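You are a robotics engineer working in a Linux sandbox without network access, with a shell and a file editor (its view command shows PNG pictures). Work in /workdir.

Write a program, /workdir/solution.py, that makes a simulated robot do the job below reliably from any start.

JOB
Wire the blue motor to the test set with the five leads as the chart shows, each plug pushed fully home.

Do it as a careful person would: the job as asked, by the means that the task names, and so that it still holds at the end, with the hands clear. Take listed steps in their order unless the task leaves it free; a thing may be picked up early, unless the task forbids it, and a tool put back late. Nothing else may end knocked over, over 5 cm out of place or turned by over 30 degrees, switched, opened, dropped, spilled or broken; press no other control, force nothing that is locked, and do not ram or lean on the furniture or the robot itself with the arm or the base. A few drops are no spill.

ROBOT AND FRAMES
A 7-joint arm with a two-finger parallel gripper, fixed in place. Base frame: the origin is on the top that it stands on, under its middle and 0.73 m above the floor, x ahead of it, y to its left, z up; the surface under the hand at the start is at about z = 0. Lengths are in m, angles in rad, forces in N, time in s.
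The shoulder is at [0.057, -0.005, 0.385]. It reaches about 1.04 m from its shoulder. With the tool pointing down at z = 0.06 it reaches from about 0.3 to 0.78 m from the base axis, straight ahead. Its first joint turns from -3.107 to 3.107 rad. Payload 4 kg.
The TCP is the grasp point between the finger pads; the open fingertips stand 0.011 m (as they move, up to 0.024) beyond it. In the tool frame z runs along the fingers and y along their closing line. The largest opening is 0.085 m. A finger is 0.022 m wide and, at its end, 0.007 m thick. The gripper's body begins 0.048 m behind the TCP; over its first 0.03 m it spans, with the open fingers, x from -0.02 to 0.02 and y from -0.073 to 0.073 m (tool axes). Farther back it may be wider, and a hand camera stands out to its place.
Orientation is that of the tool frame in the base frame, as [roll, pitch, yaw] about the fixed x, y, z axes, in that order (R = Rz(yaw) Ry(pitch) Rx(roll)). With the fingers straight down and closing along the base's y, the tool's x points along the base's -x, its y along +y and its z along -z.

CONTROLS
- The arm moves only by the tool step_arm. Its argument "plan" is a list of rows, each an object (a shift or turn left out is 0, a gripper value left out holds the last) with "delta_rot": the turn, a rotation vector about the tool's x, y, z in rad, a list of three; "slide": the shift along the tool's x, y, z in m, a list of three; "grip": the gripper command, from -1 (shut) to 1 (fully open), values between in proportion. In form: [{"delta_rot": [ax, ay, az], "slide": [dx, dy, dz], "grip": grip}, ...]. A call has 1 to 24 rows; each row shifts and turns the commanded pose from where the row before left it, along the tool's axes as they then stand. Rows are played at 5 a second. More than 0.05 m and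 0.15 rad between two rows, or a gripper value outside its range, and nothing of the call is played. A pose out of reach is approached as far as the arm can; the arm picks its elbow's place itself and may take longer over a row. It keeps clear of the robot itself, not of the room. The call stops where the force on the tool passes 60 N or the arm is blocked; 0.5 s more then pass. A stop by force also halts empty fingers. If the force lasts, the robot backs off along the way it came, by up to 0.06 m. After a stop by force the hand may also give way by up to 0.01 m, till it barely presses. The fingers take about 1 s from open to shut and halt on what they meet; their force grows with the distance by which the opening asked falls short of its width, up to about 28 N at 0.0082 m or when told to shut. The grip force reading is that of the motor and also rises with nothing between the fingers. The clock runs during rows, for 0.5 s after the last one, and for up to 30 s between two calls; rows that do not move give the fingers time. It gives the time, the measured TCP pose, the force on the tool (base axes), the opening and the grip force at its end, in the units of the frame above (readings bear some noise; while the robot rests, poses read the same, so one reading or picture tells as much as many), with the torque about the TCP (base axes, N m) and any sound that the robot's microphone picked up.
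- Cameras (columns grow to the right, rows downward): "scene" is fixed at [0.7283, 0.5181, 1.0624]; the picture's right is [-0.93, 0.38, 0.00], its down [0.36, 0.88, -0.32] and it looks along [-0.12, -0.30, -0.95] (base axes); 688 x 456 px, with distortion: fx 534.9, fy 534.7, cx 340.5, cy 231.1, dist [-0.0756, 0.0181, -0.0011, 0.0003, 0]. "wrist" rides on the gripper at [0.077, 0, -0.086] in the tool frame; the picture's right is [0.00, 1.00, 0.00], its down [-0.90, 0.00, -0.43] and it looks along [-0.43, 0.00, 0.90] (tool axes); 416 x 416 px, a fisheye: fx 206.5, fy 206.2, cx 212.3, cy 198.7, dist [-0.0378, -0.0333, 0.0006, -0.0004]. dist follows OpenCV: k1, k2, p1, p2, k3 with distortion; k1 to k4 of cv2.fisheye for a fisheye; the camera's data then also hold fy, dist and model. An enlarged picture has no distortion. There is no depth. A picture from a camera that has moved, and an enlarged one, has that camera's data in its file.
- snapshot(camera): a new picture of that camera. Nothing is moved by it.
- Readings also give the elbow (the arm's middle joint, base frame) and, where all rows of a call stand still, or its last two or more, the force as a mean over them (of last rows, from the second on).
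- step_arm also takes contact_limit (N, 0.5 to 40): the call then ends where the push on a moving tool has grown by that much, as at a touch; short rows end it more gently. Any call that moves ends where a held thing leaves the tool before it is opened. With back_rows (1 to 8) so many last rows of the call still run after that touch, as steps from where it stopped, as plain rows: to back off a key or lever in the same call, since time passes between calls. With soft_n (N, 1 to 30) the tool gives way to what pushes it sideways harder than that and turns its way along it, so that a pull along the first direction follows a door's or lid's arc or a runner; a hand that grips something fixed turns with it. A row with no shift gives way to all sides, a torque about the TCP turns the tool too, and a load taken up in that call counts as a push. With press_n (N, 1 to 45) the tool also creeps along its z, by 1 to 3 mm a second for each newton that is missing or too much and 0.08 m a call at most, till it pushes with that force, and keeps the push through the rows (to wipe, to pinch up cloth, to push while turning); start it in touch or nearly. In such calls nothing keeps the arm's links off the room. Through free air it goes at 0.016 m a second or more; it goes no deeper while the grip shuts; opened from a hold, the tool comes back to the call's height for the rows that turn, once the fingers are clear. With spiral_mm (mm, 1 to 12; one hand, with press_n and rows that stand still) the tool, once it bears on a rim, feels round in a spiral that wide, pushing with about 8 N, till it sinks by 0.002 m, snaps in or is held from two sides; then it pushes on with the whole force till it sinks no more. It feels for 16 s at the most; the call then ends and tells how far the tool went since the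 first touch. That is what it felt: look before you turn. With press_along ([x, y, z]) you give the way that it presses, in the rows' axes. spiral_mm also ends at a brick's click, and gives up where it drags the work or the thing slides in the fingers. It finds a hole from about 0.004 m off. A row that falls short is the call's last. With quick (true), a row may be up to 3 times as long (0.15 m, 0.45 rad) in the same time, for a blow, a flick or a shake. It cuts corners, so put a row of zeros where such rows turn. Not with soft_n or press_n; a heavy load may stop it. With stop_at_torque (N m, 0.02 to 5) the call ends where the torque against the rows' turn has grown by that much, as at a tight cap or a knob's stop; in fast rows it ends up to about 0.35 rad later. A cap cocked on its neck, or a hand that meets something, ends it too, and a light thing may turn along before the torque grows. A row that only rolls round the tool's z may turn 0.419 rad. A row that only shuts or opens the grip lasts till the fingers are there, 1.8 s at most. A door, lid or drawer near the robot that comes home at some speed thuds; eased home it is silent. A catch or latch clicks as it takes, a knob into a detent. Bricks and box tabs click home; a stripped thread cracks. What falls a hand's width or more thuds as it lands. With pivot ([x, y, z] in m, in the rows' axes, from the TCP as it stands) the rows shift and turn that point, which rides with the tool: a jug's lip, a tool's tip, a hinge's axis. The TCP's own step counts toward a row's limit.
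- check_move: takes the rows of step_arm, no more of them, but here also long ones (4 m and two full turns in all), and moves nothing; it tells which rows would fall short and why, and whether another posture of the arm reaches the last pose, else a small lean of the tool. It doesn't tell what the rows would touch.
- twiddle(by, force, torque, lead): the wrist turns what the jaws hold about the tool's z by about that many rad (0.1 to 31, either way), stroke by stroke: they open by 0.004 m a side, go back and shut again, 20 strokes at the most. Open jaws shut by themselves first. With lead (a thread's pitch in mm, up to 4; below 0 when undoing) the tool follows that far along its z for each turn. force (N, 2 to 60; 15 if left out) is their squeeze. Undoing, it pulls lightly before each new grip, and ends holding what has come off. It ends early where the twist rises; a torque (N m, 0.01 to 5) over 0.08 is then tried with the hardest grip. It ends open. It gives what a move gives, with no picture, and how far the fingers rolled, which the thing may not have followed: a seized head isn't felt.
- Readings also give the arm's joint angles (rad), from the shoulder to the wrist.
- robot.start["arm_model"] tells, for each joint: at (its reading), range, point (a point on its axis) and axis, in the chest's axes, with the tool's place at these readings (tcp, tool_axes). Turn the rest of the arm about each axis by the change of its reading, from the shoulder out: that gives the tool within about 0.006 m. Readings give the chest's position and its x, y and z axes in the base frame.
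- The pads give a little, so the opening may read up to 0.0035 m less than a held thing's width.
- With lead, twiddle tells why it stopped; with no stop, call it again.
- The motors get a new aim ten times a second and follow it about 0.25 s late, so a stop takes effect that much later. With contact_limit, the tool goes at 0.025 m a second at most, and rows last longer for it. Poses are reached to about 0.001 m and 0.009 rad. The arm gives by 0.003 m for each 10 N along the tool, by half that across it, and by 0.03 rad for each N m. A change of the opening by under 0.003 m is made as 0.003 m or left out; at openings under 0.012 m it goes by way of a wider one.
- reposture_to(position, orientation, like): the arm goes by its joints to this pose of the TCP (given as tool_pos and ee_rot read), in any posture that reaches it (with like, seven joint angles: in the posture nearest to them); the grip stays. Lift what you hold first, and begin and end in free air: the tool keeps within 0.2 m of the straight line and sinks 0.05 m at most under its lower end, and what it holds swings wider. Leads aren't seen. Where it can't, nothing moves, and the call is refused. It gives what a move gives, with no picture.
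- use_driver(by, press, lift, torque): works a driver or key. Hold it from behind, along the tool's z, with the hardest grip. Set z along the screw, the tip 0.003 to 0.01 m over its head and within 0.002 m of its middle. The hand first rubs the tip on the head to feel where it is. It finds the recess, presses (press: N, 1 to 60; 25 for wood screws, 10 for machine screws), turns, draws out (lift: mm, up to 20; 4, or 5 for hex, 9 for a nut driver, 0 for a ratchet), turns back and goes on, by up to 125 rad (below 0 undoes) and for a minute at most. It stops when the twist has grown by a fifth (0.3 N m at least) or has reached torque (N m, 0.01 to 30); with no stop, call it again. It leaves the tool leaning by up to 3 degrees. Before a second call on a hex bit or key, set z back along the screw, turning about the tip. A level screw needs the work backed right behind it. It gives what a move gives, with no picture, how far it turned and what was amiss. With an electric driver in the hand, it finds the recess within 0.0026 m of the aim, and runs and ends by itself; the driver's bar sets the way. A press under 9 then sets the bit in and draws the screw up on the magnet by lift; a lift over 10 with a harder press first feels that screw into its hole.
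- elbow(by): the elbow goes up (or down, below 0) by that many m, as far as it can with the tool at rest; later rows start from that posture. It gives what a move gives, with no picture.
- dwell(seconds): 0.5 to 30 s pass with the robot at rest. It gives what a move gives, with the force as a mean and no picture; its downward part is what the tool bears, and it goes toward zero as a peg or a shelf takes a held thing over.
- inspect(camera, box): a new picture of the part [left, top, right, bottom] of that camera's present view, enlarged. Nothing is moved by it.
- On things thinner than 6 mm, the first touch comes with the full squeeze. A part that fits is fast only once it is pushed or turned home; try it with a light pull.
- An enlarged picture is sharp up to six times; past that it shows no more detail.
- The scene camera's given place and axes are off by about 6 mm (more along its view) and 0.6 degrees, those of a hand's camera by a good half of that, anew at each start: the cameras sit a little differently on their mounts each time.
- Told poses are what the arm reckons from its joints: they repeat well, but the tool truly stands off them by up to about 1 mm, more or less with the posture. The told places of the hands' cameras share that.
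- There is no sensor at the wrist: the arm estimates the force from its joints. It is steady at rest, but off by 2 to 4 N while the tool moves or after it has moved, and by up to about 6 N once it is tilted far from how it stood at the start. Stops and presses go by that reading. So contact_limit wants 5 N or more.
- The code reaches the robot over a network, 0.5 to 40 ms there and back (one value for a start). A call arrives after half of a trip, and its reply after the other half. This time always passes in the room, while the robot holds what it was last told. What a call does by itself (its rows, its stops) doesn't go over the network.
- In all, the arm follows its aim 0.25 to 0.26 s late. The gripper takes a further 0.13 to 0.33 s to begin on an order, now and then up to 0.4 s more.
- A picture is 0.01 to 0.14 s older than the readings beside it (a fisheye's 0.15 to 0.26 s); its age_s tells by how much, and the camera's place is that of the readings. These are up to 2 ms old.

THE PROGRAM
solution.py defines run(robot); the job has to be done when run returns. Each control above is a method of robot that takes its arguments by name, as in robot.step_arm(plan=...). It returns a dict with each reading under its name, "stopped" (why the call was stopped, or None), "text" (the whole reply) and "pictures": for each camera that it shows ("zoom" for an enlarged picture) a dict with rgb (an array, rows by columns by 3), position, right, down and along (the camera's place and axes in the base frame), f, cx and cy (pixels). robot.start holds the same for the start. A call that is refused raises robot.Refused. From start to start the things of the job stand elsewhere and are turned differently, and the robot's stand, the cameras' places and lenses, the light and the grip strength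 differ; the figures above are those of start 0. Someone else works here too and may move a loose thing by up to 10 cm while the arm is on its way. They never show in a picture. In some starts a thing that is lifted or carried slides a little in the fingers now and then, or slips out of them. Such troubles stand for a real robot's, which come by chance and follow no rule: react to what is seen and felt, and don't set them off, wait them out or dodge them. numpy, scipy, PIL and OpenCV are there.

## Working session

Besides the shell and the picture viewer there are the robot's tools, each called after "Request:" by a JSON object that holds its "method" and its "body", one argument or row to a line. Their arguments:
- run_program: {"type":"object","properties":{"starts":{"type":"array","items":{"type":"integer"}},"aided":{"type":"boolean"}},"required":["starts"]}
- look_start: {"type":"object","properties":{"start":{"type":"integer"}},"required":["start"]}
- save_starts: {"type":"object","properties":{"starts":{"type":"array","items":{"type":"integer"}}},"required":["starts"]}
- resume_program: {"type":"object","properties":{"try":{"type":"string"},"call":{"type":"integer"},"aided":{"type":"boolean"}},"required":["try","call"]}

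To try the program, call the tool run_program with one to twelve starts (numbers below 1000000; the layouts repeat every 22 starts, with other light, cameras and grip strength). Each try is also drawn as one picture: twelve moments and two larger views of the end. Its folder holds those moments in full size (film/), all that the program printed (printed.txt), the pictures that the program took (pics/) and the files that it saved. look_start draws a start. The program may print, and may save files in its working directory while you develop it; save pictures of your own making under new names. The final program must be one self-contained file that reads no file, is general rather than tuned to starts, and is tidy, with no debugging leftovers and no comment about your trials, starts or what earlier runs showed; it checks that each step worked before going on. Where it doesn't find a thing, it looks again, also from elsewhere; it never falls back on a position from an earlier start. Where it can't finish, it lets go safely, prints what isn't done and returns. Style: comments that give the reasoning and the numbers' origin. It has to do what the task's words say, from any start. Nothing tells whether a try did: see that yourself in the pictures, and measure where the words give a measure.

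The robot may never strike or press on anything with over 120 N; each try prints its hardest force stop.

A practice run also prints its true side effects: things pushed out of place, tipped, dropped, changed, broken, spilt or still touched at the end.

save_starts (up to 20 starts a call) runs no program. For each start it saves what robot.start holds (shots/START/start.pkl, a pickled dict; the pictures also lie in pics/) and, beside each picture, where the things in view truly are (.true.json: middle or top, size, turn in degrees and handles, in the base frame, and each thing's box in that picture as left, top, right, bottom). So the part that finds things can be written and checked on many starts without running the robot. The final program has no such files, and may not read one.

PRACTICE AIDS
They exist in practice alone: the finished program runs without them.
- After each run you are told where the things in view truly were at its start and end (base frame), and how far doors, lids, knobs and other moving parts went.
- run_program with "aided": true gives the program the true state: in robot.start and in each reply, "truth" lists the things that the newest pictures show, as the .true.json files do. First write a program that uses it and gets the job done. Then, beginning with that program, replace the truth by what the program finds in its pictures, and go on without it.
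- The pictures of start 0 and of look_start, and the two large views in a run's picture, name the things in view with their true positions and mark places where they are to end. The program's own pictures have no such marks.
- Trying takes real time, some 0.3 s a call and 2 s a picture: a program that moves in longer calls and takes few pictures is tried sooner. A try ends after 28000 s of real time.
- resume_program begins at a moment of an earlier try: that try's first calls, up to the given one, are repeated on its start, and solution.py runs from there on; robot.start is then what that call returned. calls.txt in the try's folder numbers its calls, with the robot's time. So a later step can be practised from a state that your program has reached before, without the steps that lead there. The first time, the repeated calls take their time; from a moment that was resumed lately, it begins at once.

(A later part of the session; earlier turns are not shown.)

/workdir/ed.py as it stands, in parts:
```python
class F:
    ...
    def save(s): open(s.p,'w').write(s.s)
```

Request:
{"method": "run_program", "body": {
  "starts": [147,148,149,150,151,152,153,154,155,156,157,158]
}}

```text
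start 147: the program ran to its end; ended at 1302 s after 906 calls; force stops 0; side effects: none; picture: runs/073_start147/film.png
truly, at the start (base frame, m): red test lead middle [0.605, 0.305, 0.002]; red plug middle [0.914, 0.29, 0.006], turned 55.0 degrees; red plug middle [0.295, 0.32, 0.006], turned 44.0 degrees; black test lead middle [0.512, 0.173, 0.002]; black plug middle [0.813, 0.231, 0.006], turned 92.0 degrees; black plug middle [0.212, 0.106, 0.006], turned 102.0 degrees; yellow test lead middle [0.498, 0.389, 0.002]; yellow plug middle [0.808, 0.39, 0.006], turned 63.0 degrees; yellow plug middle [0.189, 0.388, 0.006], turned 58.0 degrees; blue test lead middle [0.448, 0.287, 0.002]; blue plug middle [0.755, 0.262, 0.006], turned -30.0 degrees; blue plug middle [0.139, 0.288, 0.006], turned 78.0 degrees; green test lead middle [0.489, 0.344, 0.002]; green plug middle [0.798, 0.344, 0.006], turned 77.0 degrees; green plug middle [0.179, 0.343, 0.006], turned 78.0 degrees; blue motor middle [0.384, 0.135, 0.069], turned -178.0 degrees
truly, at the end (base frame, m): red test lead middle [0.569, 0.221, 0.125]; red plug middle [0.748, 0.158, 0.081], turned 94.0 degrees; red plug middle [0.422, 0.122, 0.149], turned -88.0 degrees; black test lead middle [0.524, 0.214, 0.104]; black plug middle [0.708, 0.156, 0.081], turned 93.0 degrees; black plug middle [0.364, 0.155, 0.149], turned -86.0 degrees; yellow test lead middle [0.515, 0.233, 0.108]; yellow plug middle [0.669, 0.154, 0.081], turned 93.0 degrees; yellow plug middle [0.402, 0.157, 0.149], turned -88.0 degrees; blue test lead middle [0.475, 0.098, 0.107]; blue plug middle [0.629, 0.152, 0.081], turned 93.0 degrees; blue plug middle [0.384, 0.12, 0.149], turned -72.0 degrees; green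 test lead middle [0.448, 0.219, 0.107]; green plug middle [0.589, 0.149, 0.081], turned 93.0 degrees; green plug middle [0.346, 0.119, 0.149], turned -88.0 degrees; motor test set middle [0.671, 0.116, 0.035], turned -177.0 degrees

start 148: the program ran to its end; ended at 963 s after 630 calls; force stops 0; side effects: none; picture: runs/073_start148/film.png
truly, at the start (base frame, m): red test lead middle [0.542, 0.293, 0.002]; red plug middle [0.85, 0.27, 0.006], turned 48.0 degrees; red plug middle [0.233, 0.315, 0.007], turned -90.0 degrees; black test lead middle [0.47, 0.244, 0.002]; black plug middle [0.78, 0.244, 0.006], turned 61.0 degrees; black plug middle [0.161, 0.244, 0.006], turned 75.0 degrees; yellow test lead middle [0.507, 0.352, 0.002]; yellow plug middle [0.815, 0.337, 0.006], turned 74.0 degrees; yellow plug middle [0.198, 0.367, 0.006], turned -52.0 degrees; blue test lead middle [0.384, 0.268, 0.002]; blue plug middle [0.693, 0.265, 0.006], turned 59.0 degrees; blue plug middle [0.074, 0.269, 0.006], turned 75.0 degrees; green test lead middle [0.43, 0.344, 0.004]; green plug middle [0.725, 0.385, 0.006], turned -88.0 degrees; green plug middle [0.13, 0.335, 0.006], turned -87.0 degrees; blue motor middle [0.333, 0.128, 0.069], turned 172.0 degrees
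truly, at the end (base frame, m): red test lead middle [0.504, 0.216, 0.129]; red plug middle [0.693, 0.168, 0.081], turned 108.0 degrees; red plug middle [0.369, 0.106, 0.149], turned -69.0 degrees; black test lead middle [0.457, 0.214, 0.115]; black plug middle [0.655, 0.155, 0.081], turned 108.0 degrees; black plug middle [0.317, 0.15, 0.149], turned -23.0 degrees; yellow test lead middle [0.486, 0.217, 0.094]; yellow plug middle [0.617, 0.143, 0.081], turned 108.0 degrees; yellow plug middle [0.355, 0.144, 0.149], turned -83.0 degrees; blue test lead middle [0.424, 0.073, 0.094]; blue plug middle [0.579, 0.13, 0.081], turned 122.0 degrees; blue plug middle [0.331, 0.111, 0.149], turned -83.0 degrees; green test lead middle [0.414, 0.133, 0.178]; green plug middle [0.541, 0.118, 0.081], turned 123.0 degrees; green plug middle [0.293, 0.116, 0.149], turned -38.0 degrees; motor test set middle [0.629, 0.107, 0.035], turned -162.0 degrees

start 149: the program ran to its end; ended at 1213 s after 762 calls; force stops 0; side effects: none; picture: runs/073_start149/film.png
truly, at the start (base frame, m): red test lead middle [0.568, 0.309, 0.003]; red plug middle [0.874, 0.357, 0.006], turned 1.0 degrees; red plug middle [0.263, 0.259, 0.007], turned -170.0 degrees; black test lead middle [0.581, 0.351, 0.002]; black plug middle [0.888, 0.394, 0.006], turned 69.0 degrees; black plug middle [0.275, 0.308, 0.006], turned 78.0 degrees; yellow test lead middle [0.448, 0.432, 0.002]; yellow plug middle [0.757, 0.435, 0.006], turned 63.0 degrees; yellow plug middle [0.138, 0.427, 0.006], turned 58.0 degrees; blue test lead middle [0.366, 0.279, 0.003]; blue plug middle [0.671, 0.269, 0.006], turned 83.0 degrees; blue plug middle [0.059, 0.278, 0.006], turned 7.0 degrees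; green test lead middle [0.442, 0.268, 0.002]; green plug middle [0.746, 0.309, 0.006], turned 86.0 degrees; green plug middle [0.137, 0.231, 0.006], turned 72.0 degrees; blue motor middle [0.324, 0.161, 0.069], turned -174.0 degrees
truly, at the end (base frame, m): red test lead middle [0.49, 0.253, 0.123]; red plug middle [0.686, 0.207, 0.081], turned 98.0 degrees; red plug middle [0.364, 0.148, 0.149], turned -112.0 degrees; black test lead middle [0.469, 0.252, 0.102]; black plug middle [0.646, 0.202, 0.081], turned 98.0 degrees; black plug middle [0.303, 0.178, 0.149], turned -114.0 degrees; yellow test lead middle [0.446, 0.257, 0.098]; yellow plug middle [0.606, 0.197, 0.081], turned 97.0 degrees; yellow plug middle [0.341, 0.182, 0.149], turned -53.0 degrees; blue test lead middle [0.422, 0.242, 0.102]; blue plug middle [0.567, 0.192, 0.081], turned 112.0 degrees; blue plug middle [0.326, 0.144, 0.149], turned -68.0 degrees; green test lead middle [0.392, 0.238, 0.092]; green plug middle [0.527, 0.188, 0.081], turned 112.0 degrees; green plug middle [0.288, 0.14, 0.149], turned -97.0 degrees; motor test set middle [0.611, 0.16, 0.035], turned -173.0 degrees

start 150: the program ran to its end; ended at 950 s after 654 calls; force stops 0; side effects: none; picture: runs/073_start150/film.png
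truly, at the start (base frame, m): red test lead middle [0.549, 0.34, 0.003]; red plug middle [0.855, 0.327, 0.006], turned 95.0 degrees; red plug middle [0.24, 0.346, 0.006], turned -15.0 degrees; black test lead middle [0.573, 0.278, 0.002]; black plug middle [0.882, 0.293, 0.006], turned 64.0 degrees; black plug middle [0.264, 0.263, 0.006], turned 73.0 degrees; yellow test lead middle [0.501, 0.429, 0.002]; yellow plug middle [0.81, 0.429, 0.006], turned 63.0 degrees; yellow plug middle [0.191, 0.428, 0.006], turned 58.0 degrees; blue test lead middle [0.553, 0.337, 0.002]; blue plug middle [0.858, 0.366, 0.006], turned -77.0 degrees; blue plug middle [0.247, 0.318, 0.006], turned 92.0 degrees; green test lead middle [0.435, 0.37, 0.002]; green plug middle [0.744, 0.387, 0.006], turned 79.0 degrees; green plug middle [0.127, 0.352, 0.006], turned 81.0 degrees; blue motor middle [0.373, 0.159, 0.069], turned 172.0 degrees
truly, at the end (base frame, m): red test lead middle [0.52, 0.251, 0.128]; red plug middle [0.722, 0.227, 0.081], turned -174.0 degrees; red plug middle [0.409, 0.138, 0.149], turned -98.0 degrees; black test lead middle [0.498, 0.266, 0.098]; black plug middle [0.683, 0.223, 0.081], turned 96.0 degrees; black plug middle [0.357, 0.181, 0.149], turned -82.0 degrees; yellow test lead middle [0.491, 0.278, 0.106]; yellow plug middle [0.643, 0.219, 0.081], turned 96.0 degrees; yellow plug middle [0.395, 0.176, 0.149], turned -83.0 degrees; blue test lead middle [0.48, 0.262, 0.105]; blue plug middle [0.603, 0.215, 0.081], turned 96.0 degrees; blue plug middle [0.371, 0.143, 0.149], turned -98.0 degrees; green test lead middle [0.435, 0.126, 0.093]; green plug middle [0.563, 0.21, 0.081], turned 96.0 degrees; green plug middle [0.333, 0.148, 0.149],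 turned -69.0 degrees; motor test set middle [0.647, 0.181, 0.035], turned -174.0 degrees

start 151: the program ran to its end; ended at 1138 s after 739 calls; force stops 0; side effects: none; picture: runs/073_start151/film.png
truly, at the start (base frame, m): red test lead middle [0.576, 0.4, 0.002]; red plug middle [0.886, 0.402, 0.006], turned 50.0 degrees; red plug middle [0.267, 0.397, 0.006], turned 39.0 degrees; black test lead middle [0.557, 0.347, 0.002]; black plug middle [0.864, 0.368, 0.006], turned 99.0 degrees; black plug middle [0.251, 0.337, 0.006], turned 91.0 degrees; yellow test lead middle [0.544, 0.488, 0.003]; yellow plug middle [0.85, 0.464, 0.006], turned 86.0 degrees; yellow plug middle [0.237, 0.475, 0.006], turned -81.0 degrees; blue test lead middle [0.397, 0.328, 0.003]; blue plug middle [0.701, 0.37, 0.006], turned -107.0 degrees; blue plug middle [0.094, 0.273, 0.006], turned 149.0 degrees; green test lead middle [0.462, 0.455, 0.002]; green plug middle [0.762, 0.485, 0.006], turned 72.0 degrees; green plug middle [0.159, 0.426, 0.006], turned 97.0 degrees
truly, at the end (base frame, m): red test lead middle [0.549, 0.315, 0.122]; red plug middle [0.73, 0.266, 0.081], turned 87.0 degrees; red plug middle [0.42, 0.206, 0.149], turned -65.0 degrees; black test lead middle [0.509, 0.323, 0.1]; black plug middle [0.69, 0.268, 0.081], turned 87.0 degrees; black plug middle [0.367, 0.247, 0.149], turned -79.0 degrees; yellow test lead middle [0.505, 0.323, 0.1]; yellow plug middle [0.65, 0.27, 0.081], turned 87.0 degrees; yellow plug middle [0.405, 0.243, 0.149], turned -82.0 degrees; blue test lead middle [0.491, 0.315, 0.096]; blue plug middle [0.61, 0.271, 0.081], turned -4.0 degrees; blue plug middle [0.382, 0.209, 0.149], turned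 -35.0 degrees; green test lead middle [0.442, 0.193, 0.104]; green plug middle [0.57, 0.273, 0.081], turned 87.0 degrees; green plug middle [0.345, 0.213, 0.149], turned -65.0 degrees; motor test set middle [0.649, 0.232, 0.035], turned 177.0 degrees

start 152: the program ran to its end; ended at 1058 s after 673 calls; force stops 0; side effects: none; picture: runs/073_start152/film.png
truly, at the start (base frame, m): red test lead middle [0.538, 0.395, 0.002]; red plug middle [0.847, 0.388, 0.006], turned 48.0 degrees; red plug middle [0.229, 0.403, 0.006], turned 38.0 degrees; black test lead middle [0.476, 0.339, 0.002]; black plug middle [0.785, 0.345, 0.006], turned 62.0 degrees; black plug middle [0.166, 0.332, 0.006], turned 72.0 degrees; yellow test lead middle [0.528, 0.44, 0.004]; yellow plug middle [0.834, 0.427, 0.006], turned 83.0 degrees; yellow plug middle [0.222, 0.473, 0.007], turned 172.0 degrees; blue test lead middle [0.386, 0.363, 0.002]; blue plug middle [0.696, 0.372, 0.006], turned 60.0 degrees; blue plug middle [0.077, 0.352, 0.006], turned 78.0 degrees; green test lead middle [0.419, 0.457, 0.002]; green plug middle [0.723, 0.453, 0.006], turned 29.0 degrees; green plug middle [0.112, 0.454, 0.006], turned 90.0 degrees; blue motor middle [0.334, 0.22, 0.069], turned 172.0 degrees
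truly, at the end (base frame, m): red test lead middle [0.487, 0.315, 0.127]; red plug middle [0.68, 0.273, 0.081], turned 95.0 degrees; red plug middle [0.369, 0.198, 0.149], turned -53.0 degrees; black test lead middle [0.459, 0.328, 0.113]; black plug middle [0.64, 0.269, 0.081], turned 95.0 degrees; black plug middle [0.318, 0.242, 0.149], turned -68.0 degrees; yellow test lead middle [0.486, 0.339, 0.116]; yellow plug middle [0.6, 0.265, 0.081], turned 95.0 degrees; yellow plug middle [0.355, 0.237, 0.149], turned -67.0 degrees; blue test lead middle [0.442, 0.164, 0.113]; blue plug middle [0.561, 0.262, 0.081], turned 96.0 degrees; blue plug middle [0.332, 0.204, 0.149], turned -53.0 degrees; green test lead middle [0.394, 0.18, 0.095]; green plug middle [0.521, 0.258, 0.081], turned 96.0 degrees; green plug middle [0.294, 0.209, 0.149], turned -54.0 degrees; motor test set middle [0.604, 0.228, 0.035], turned -174.0 degrees

start 153: the program ran to its end; ended at 1029 s after 667 calls; force stops 0; side effects: none; picture: runs/073_start153/film.png
truly, at the start (base frame, m): red test lead middle [0.549, 0.322, 0.002]; red plug middle [0.858, 0.328, 0.006], turned 51.0 degrees; red plug middle [0.239, 0.316, 0.006], turned 40.0 degrees; black test lead middle [0.561, 0.233, 0.002]; black plug middle [0.87, 0.232, 0.006], turned -63.0 degrees; black plug middle [0.253, 0.237, 0.006], turned 84.0 degrees; yellow test lead middle [0.474, 0.39, 0.002]; yellow plug middle [0.783, 0.393, 0.006], turned 63.0 degrees; yellow plug middle [0.164, 0.387, 0.006], turned 58.0 degrees; blue test lead middle [0.472, 0.221, 0.003]; blue plug middle [0.772, 0.286, 0.006], turned -77.0 degrees; blue plug middle [0.168, 0.173, 0.006], turned 90.0 degrees;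 green test lead middle [0.474, 0.332, 0.002]; green plug middle [0.783, 0.338, 0.006], turned 78.0 degrees; green plug middle [0.164, 0.326, 0.006], turned 80.0 degrees; blue motor middle [0.384, 0.113, 0.069], turned 166.0 degrees
truly, at the end (base frame, m): red test lead middle [0.537, 0.218, 0.128]; red plug middle [0.725, 0.187, 0.081], turned 92.0 degrees; red plug middle [0.417, 0.088, 0.149], turned -58.0 degrees; black test lead middle [0.501, 0.222, 0.103]; black plug middle [0.685, 0.186, 0.081], turned 91.0 degrees; black plug middle [0.371, 0.136, 0.149], turned -89.0 degrees; yellow test lead middle [0.496, 0.222, 0.087]; yellow plug middle [0.645, 0.185, 0.081], turned 91.0 degrees; yellow plug middle [0.407, 0.127, 0.149], turned -73.0 degrees; blue test lead middle [0.482, 0.22, 0.106]; blue plug middle [0.605, 0.184, 0.081], turned 90.0 degrees; blue plug middle [0.38, 0.097, 0.149], turned -90.0 degrees; green test lead middle [0.447, 0.08, 0.109]; green plug middle [0.565, 0.183, 0.081], turned 91.0 degrees; green plug middle [0.343, 0.106, 0.149], turned -59.0 degrees; motor test set middle [0.646, 0.147, 0.035], turned -179.0 degrees

start 154: the program ran to its end; ended at 963 s after 646 calls; force stops 0; side effects: none; picture: runs/073_start154/film.png
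truly, at the start (base frame, m): red test lead middle [0.563, 0.268, 0.002]; red plug middle [0.873, 0.281, 0.006], turned 30.0 degrees; red plug middle [0.253, 0.255, 0.006], turned 52.0 degrees; black test lead middle [0.631, 0.202, 0.003]; black plug middle [0.939, 0.189, 0.006], turned 84.0 degrees; black plug middle [0.326, 0.225, 0.006], turned -75.0 degrees; yellow test lead middle [0.492, 0.321, 0.002]; yellow plug middle [0.801, 0.316, 0.006], turned 62.0 degrees; yellow plug middle [0.182, 0.325, 0.006], turned 51.0 degrees; blue test lead middle [0.461, 0.215, 0.002]; blue plug middle [0.765, 0.227, 0.006], turned 109.0 degrees; blue plug middle [0.155, 0.202, 0.006], turned 93.0 degrees; green test lead middle [0.487, 0.289, 0.002]; green plug middle [0.796, 0.298, 0.006], turned 91.0 degrees; green plug middle [0.179, 0.295, 0.006], turned 80.0 degrees; blue motor middle [0.384, 0.062, 0.069], turned 164.0 degrees
truly, at the end (base frame, m): red test lead middle [0.543, 0.152, 0.127]; red plug middle [0.74, 0.116, 0.081], turned 84.0 degrees; red plug middle [0.416, 0.035, 0.149], turned -61.0 degrees; black test lead middle [0.533, 0.168, 0.106]; black plug middle [0.701, 0.11, 0.081], turned 99.0 degrees; black plug middle [0.371, 0.085, 0.149], turned -137.0 degrees; yellow test lead middle [0.543, 0.175, 0.112]; yellow plug middle [0.661, 0.104, 0.081], turned 98.0 degrees; yellow plug middle [0.408, 0.075, 0.149], turned -107.0 degrees; blue test lead middle [0.481, 0.024, 0.098]; blue plug middle [0.621, 0.098, 0.081], turned 100.0 degrees; blue plug middle [0.379, 0.045, 0.149], turned -106.0 degrees; green test lead middle [0.454, 0.023, 0.101]; green plug middle [0.582, 0.093, 0.081], turned 99.0 degrees; green plug middle [0.343, 0.056,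 0.149], turned -61.0 degrees; motor test set middle [0.667, 0.067, 0.035], turned -172.0 degrees

start 155: the program ran to its end; ended at 928 s after 611 calls; force stops 0; side effects: none; picture: runs/073_start155/film.png
truly, at the start (base frame, m): red test lead middle [0.685, -0.085, 0.002]; red plug middle [0.914, -0.293, 0.006], turned 7.0 degrees; red plug middle [0.456, 0.123, 0.006], turned -3.0 degrees; black test lead middle [0.599, -0.115, 0.002]; black plug middle [0.812, -0.339, 0.006], turned 15.0 degrees; black plug middle [0.385, 0.109, 0.006], turned 24.0 degrees; yellow test lead middle [0.672, -0.003, 0.002]; yellow plug middle [0.894, -0.217, 0.006], turned 19.0 degrees; yellow plug middle [0.448, 0.212, 0.006], turned 14.0 degrees; blue test lead middle [0.544, -0.002, 0.002]; blue plug middle [0.758, -0.226, 0.006], turned 12.0 degrees; blue plug middle [0.329, 0.221, 0.006], turned 30.0 degrees; green test lead middle [0.592, 0.03, 0.002]; green plug middle [0.817, -0.183, 0.006], turned 33.0 degrees; green plug middle [0.367, 0.242, 0.006], turned 35.0 degrees; blue motor middle [0.403, -0.075, 0.069], turned 155.0 degrees
truly, at the end (base frame, m): red test lead middle [0.577, -0.122, 0.123]; red plug middle [0.669, -0.299, 0.081], turned 43.0 degrees; red plug middle [0.43, -0.106, 0.149], turned -116.0 degrees; black test lead middle [0.556, -0.094, 0.117]; black plug middle [0.642, -0.269, 0.081], turned 42.0 degrees; black plug middle [0.394, -0.05, 0.149], turned -115.0 degrees; yellow test lead middle [0.577, -0.094, 0.1]; yellow plug middle [0.615, -0.24, 0.081], turned 43.0 degrees; yellow plug middle [0.428, -0.066, 0.149], turned -116.0 degrees; blue test lead middle [0.443, -0.159, 0.107]; blue plug middle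 [0.588, -0.21, 0.081], turned 42.0 degrees; blue plug middle [0.396, -0.09, 0.149], turned -99.0 degrees; green test lead middle [0.425, -0.171, 0.115]; green plug middle [0.561, -0.181, 0.081], turned 43.0 degrees; green plug middle [0.361, -0.074, 0.149], turned -100.0 degrees; motor test set middle [0.587, -0.265, 0.035], turned 132.0 degrees

start 156: the program ran to its end; ended at 934 s after 631 calls; force stops 0; side effects: none; picture: runs/073_start156/film.png
truly, at the start (base frame, m): red test lead middle [0.494, 0.326, 0.003]; red plug middle [0.799, 0.316, 0.006], turned 71.0 degrees; red plug middle [0.186, 0.348, 0.006], turned 89.0 degrees; black test lead middle [0.504, 0.336, 0.005]; black plug middle [0.804, 0.373, 0.006], turned -91.0 degrees; black plug middle [0.205, 0.294, 0.006], turned 119.0 degrees; yellow test lead middle [0.439, 0.434, 0.002]; yellow plug middle [0.748, 0.441, 0.006], turned 64.0 degrees; yellow plug middle [0.129, 0.426, 0.006], turned 59.0 degrees; blue test lead middle [0.418, 0.312, 0.004]; blue plug middle [0.722, 0.336, 0.006], turned 107.0 degrees; blue plug middle [0.112, 0.311, 0.006], turned -89.0 degrees; green test lead middle [0.417, 0.376, 0.002]; green plug middle [0.726, 0.386, 0.006], turned 79.0 degrees; green plug middle [0.107, 0.365, 0.006], turned 80.0 degrees; blue motor middle [0.333, 0.167, 0.069], turned 171.0 degrees
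truly, at the end (base frame, m): red test lead middle [0.49, 0.245, 0.13]; red plug middle [0.685, 0.199, 0.081], turned -6.0 degrees; red plug middle [0.368, 0.144, 0.149], turned 81.0 degrees; black test lead middle [0.461, 0.258, 0.093]; black plug middle [0.645, 0.202, 0.081], turned 85.0 degrees; black plug middle [0.318, 0.189, 0.149], turned -69.0 degrees; yellow test lead middle [0.451, 0.262, 0.099]; yellow plug middle [0.605, 0.206, 0.081], turned 85.0 degrees; yellow plug middle [0.355, 0.183, 0.149], turned -55.0 degrees; blue test lead middle [0.429, 0.26, 0.1]; blue plug middle [0.565, 0.21, 0.081], turned 39.0 degrees; blue plug middle [0.331, 0.15, 0.149], turned -53.0 degrees; green test lead middle [0.38, 0.254, 0.096]; green plug middle [0.526, 0.214, 0.081], turned 84.0 degrees; green plug middle [0.293, 0.156, 0.149], turned -69.0 degrees; motor test set middle [0.602, 0.168, 0.035], turned 175.0 degrees

start 157: the program ran to its end; ended at 1018 s after 642 calls; force stops 0; side effects: none; picture: runs/073_start157/film.png
truly, at the start (base frame, m): red test lead middle [0.602, 0.346, 0.003]; red plug middle [0.908, 0.382, 0.006], turned -87.0 degrees; red plug middle [0.295, 0.308, 0.006], turned 91.0 degrees; black test lead middle [0.621, 0.315, 0.002]; black plug middle [0.927, 0.279, 0.006], turned -113.0 degrees; black plug middle [0.316, 0.349, 0.006], turned 106.0 degrees; yellow test lead middle [0.52, 0.476, 0.002]; yellow plug middle [0.83, 0.476, 0.006], turned 63.0 degrees; yellow plug middle [0.211, 0.474, 0.006], turned 58.0 degrees; blue test lead middle [0.492, 0.365, 0.003]; blue plug middle [0.8, 0.354, 0.008], turned 88.0 degrees; blue plug middle [0.183, 0.359, 0.006], turned -88.0 degrees; green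 test lead middle [0.453, 0.438, 0.002]; green plug middle [0.762, 0.447, 0.006], turned 78.0 degrees; green plug middle [0.144, 0.429, 0.006], turned 80.0 degrees; blue motor middle [0.392, 0.196, 0.069], turned 178.0 degrees
truly, at the end (base frame, m): red test lead middle [0.547, 0.281, 0.132]; red plug middle [0.748, 0.241, 0.081], turned 81.0 degrees; red plug middle [0.43, 0.178, 0.149], turned -62.0 degrees; black test lead middle [0.523, 0.285, 0.104]; black plug middle [0.709, 0.247, 0.081], turned 82.0 degrees; black plug middle [0.374, 0.216, 0.149], turned -122.0 degrees; yellow test lead middle [0.524, 0.311, 0.099]; yellow plug middle [0.669, 0.253, 0.081], turned 81.0 degrees; yellow plug middle [0.412, 0.215, 0.149], turned -62.0 degrees; blue test lead middle [0.507, 0.157, 0.108]; blue plug middle [0.63, 0.259, 0.081], turned 81.0 degrees; blue plug middle [0.392, 0.179, 0.149], turned -47.0 degrees; green test lead middle [0.46, 0.174, 0.092]; green plug middle [0.59, 0.266, 0.081], turned 81.0 degrees; green plug middle [0.354, 0.181, 0.149], turned -47.0 degrees; motor test set middle [0.663, 0.216, 0.035], turned 171.0 degrees

start 158: the program ran to its end; ended at 904 s after 622 calls; force stops 0; side effects: none; picture: runs/073_start158/film.png
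truly, at the start (base frame, m): red test lead middle [0.573, 0.286, 0.003]; red plug middle [0.88, 0.258, 0.006], turned 64.0 degrees; red plug middle [0.275, 0.353, 0.006], turned 73.0 degrees; black test lead middle [0.586, 0.328, 0.002]; black plug middle [0.885, 0.363, 0.006], turned 78.0 degrees; black plug middle [0.286, 0.292, 0.006], turned -33.0 degrees; yellow test lead middle [0.487, 0.433, 0.002]; yellow plug middle [0.796, 0.429, 0.006], turned 62.0 degrees; yellow plug middle [0.177, 0.437, 0.006], turned 57.0 degrees; blue test lead middle [0.494, 0.321, 0.005]; blue plug middle [0.797, 0.315, 0.006], turned -100.0 degrees; blue plug middle [0.19, 0.339, 0.006], turned 77.0 degrees; green test lead middle [0.49, 0.402, 0.002]; green plug middle [0.8, 0.4, 0.006], turned 76.0 degrees; green plug middle [0.181, 0.402, 0.006], turned 78.0 degrees; blue motor middle [0.381, 0.143, 0.069], turned -163.0 degrees
truly, at the end (base frame, m): red test lead middle [0.54, 0.244, 0.115]; red plug middle [0.735, 0.2, 0.081], turned 128.0 degrees; red plug middle [0.423, 0.138, 0.149], turned -104.0 degrees; black test lead middle [0.505, 0.244, 0.098]; black plug middle [0.695, 0.204, 0.081], turned 85.0 degrees; black plug middle [0.358, 0.155, 0.149], turned -73.0 degrees; yellow test lead middle [0.485, 0.252, 0.101]; yellow plug middle [0.656, 0.208, 0.081], turned 129.0 degrees; yellow plug middle [0.394, 0.166, 0.149], turned -117.0 degrees; blue test lead middle [0.47, 0.244, 0.1]; blue plug middle [0.616, 0.213, 0.081], turned 128.0 degrees; blue plug middle [0.387, 0.126, 0.149], turned -89.0 degrees; green test lead middle [0.419, 0.237, 0.107]; green plug middle [0.576, 0.218, 0.081], turned 84.0 degrees; green plug middle [0.35, 0.115, 0.149], turned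 -57.0 degrees; motor test set middle [0.651, 0.171, 0.035], turned 174.0 degrees
```

```bash
cd /workdir; cmp solution.py final_v5.py && echo "solution = v5"; cmp solution.py runs/073_start147/solution.py && echo "same as run"; for s in $(seq 147 158); do echo "$s: $(cat runs/073_start$s/printed.txt | tr '\n' '|' | cut -c1-200)"; done; grep -n -i "debug\|open(\|pickle\|import " solution.py; grep -n -i "start [0-9]\|trial\b\|earlier run" solution.py; python - <<'E'
from PIL import Image
import glob
m=Image.new('RGB',(6*330,4*330))
for k,s in enumerate(range(147,159)):
    fs=sorted(glob.glob(f'runs/073_start{s}/pics/*.png'),key=lambda f:int(f.split('/')[-1].split('_')[0]))[-2:]
    for j,f in enumerate(fs):
        x=Image.open(f).convert('RGB');x.thumbnail((326,326));i=2*k+j;m.paste(x,(330*(i%6),330*(i//6)))
m.save('v/m.png')
E
```

```text
solution = v5
same as run
147: 
148: 
149: 
150: 
151: 
152: 
153: 
154: 
155: 
156: 
157: 
158: 
9:import contextlib
10:import functools
11:import itertools
13:import cv2
14:import numpy as np
15:from scipy.optimize import least_squares
16:from scipy.spatial.transform import Rotation
```

View /workdir/v/m.png

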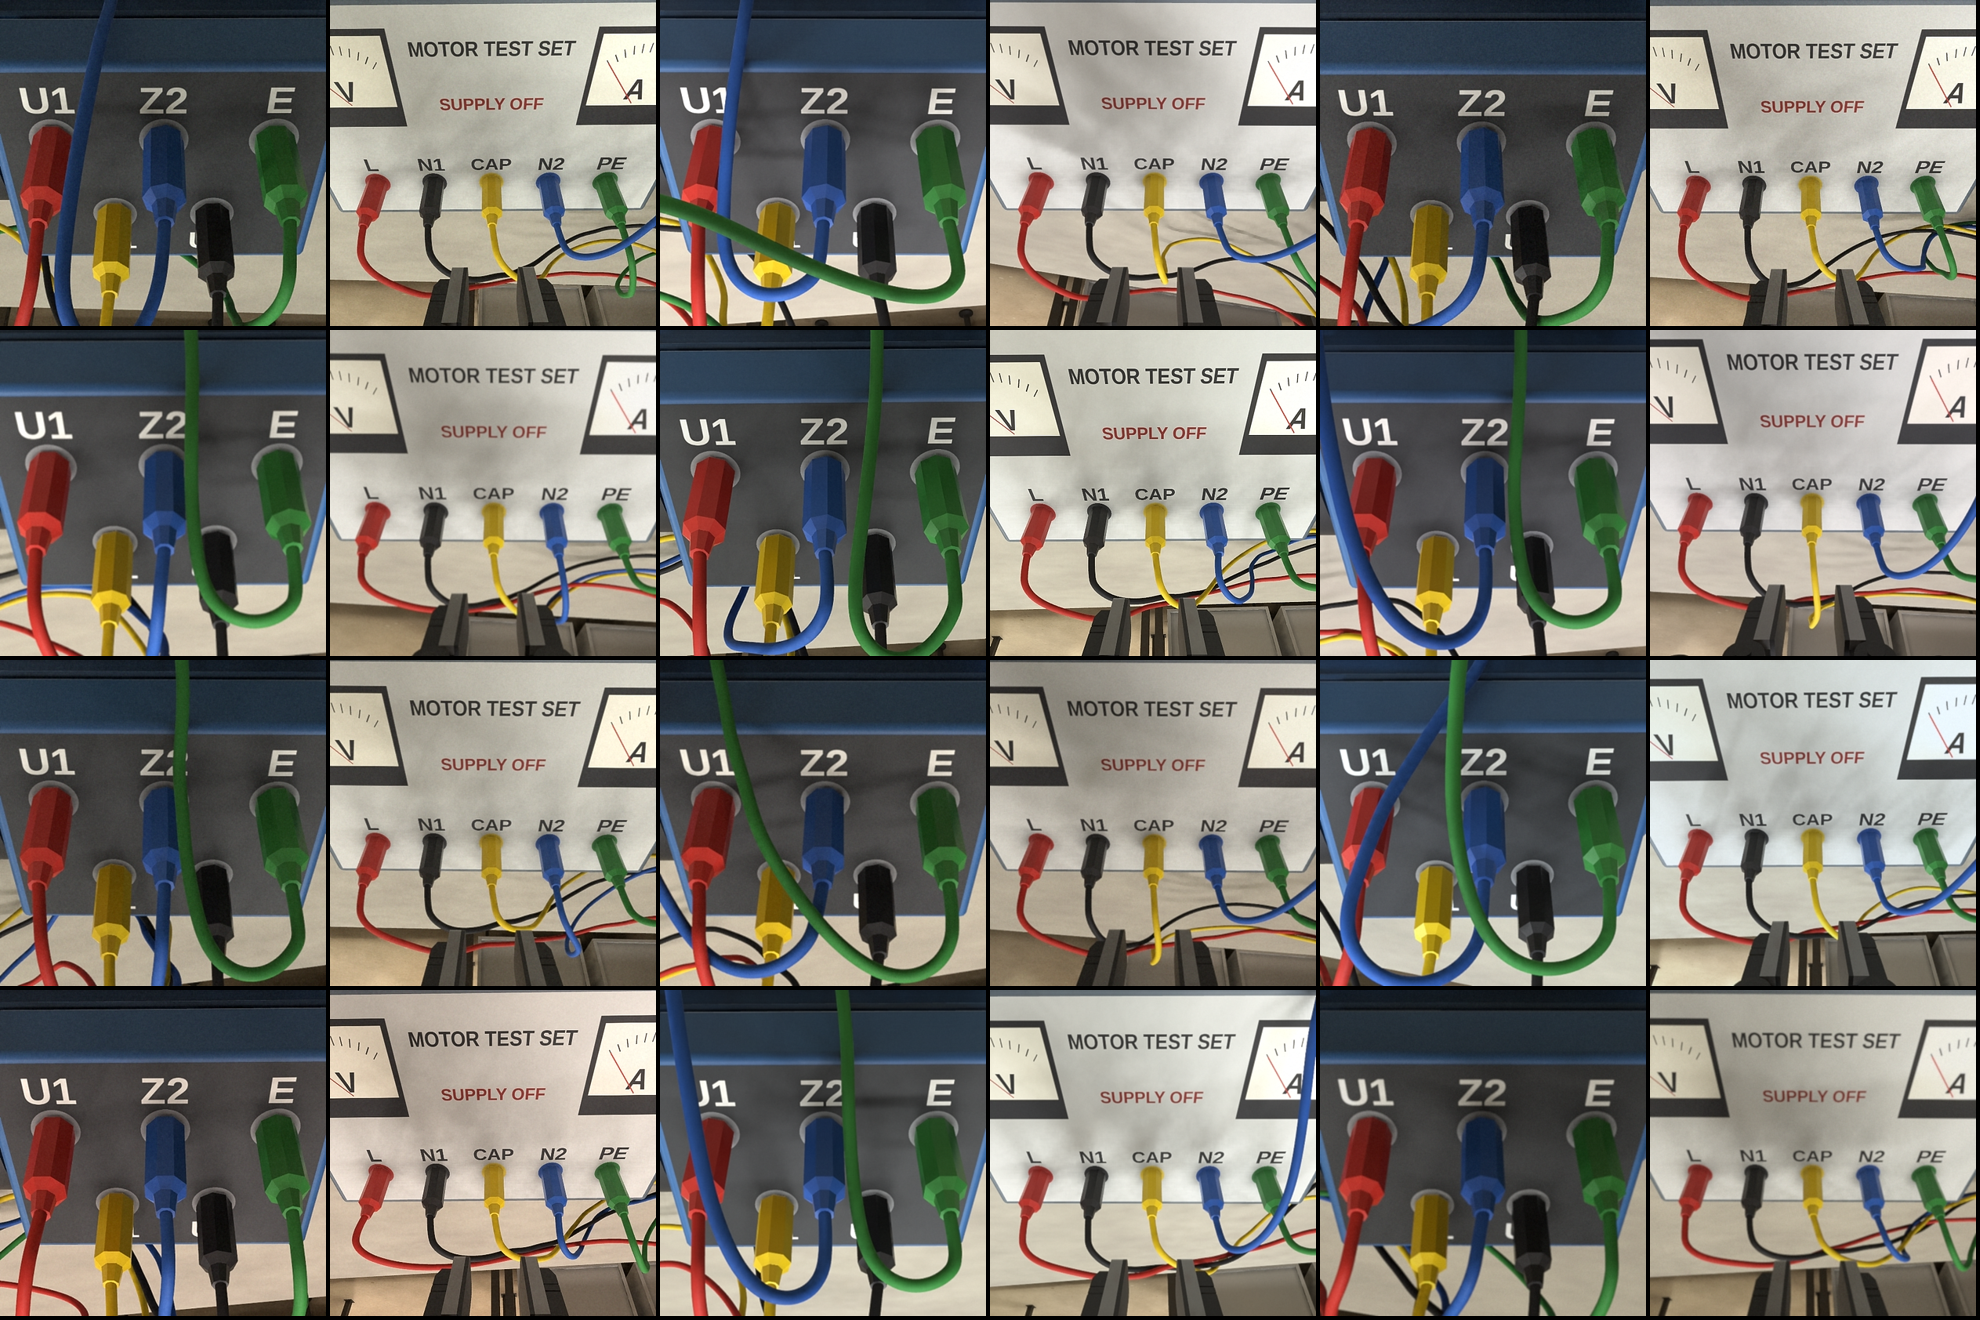

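View /workdir/runs/073_start155/film.png

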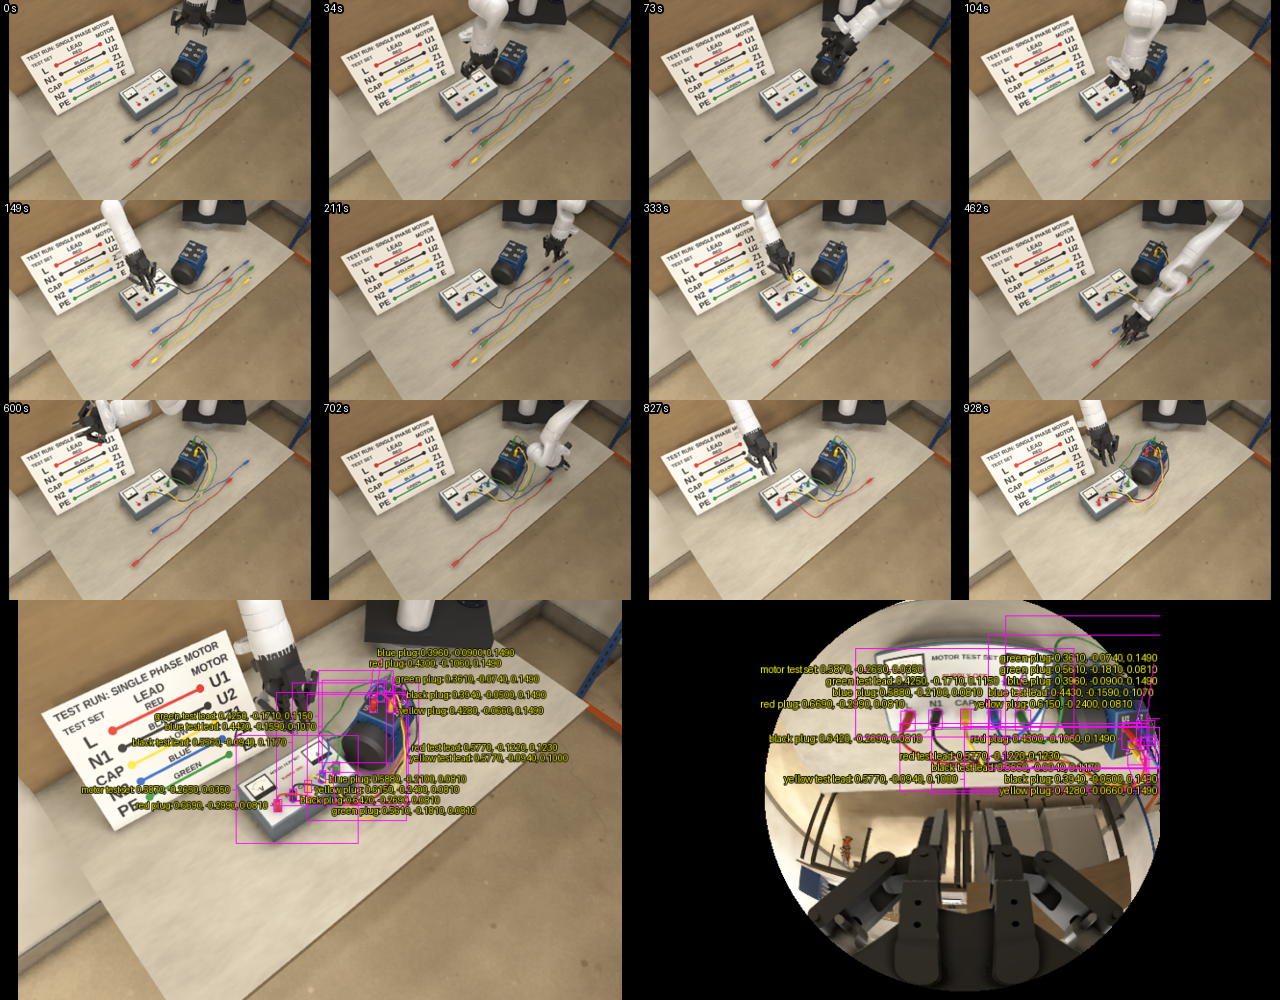

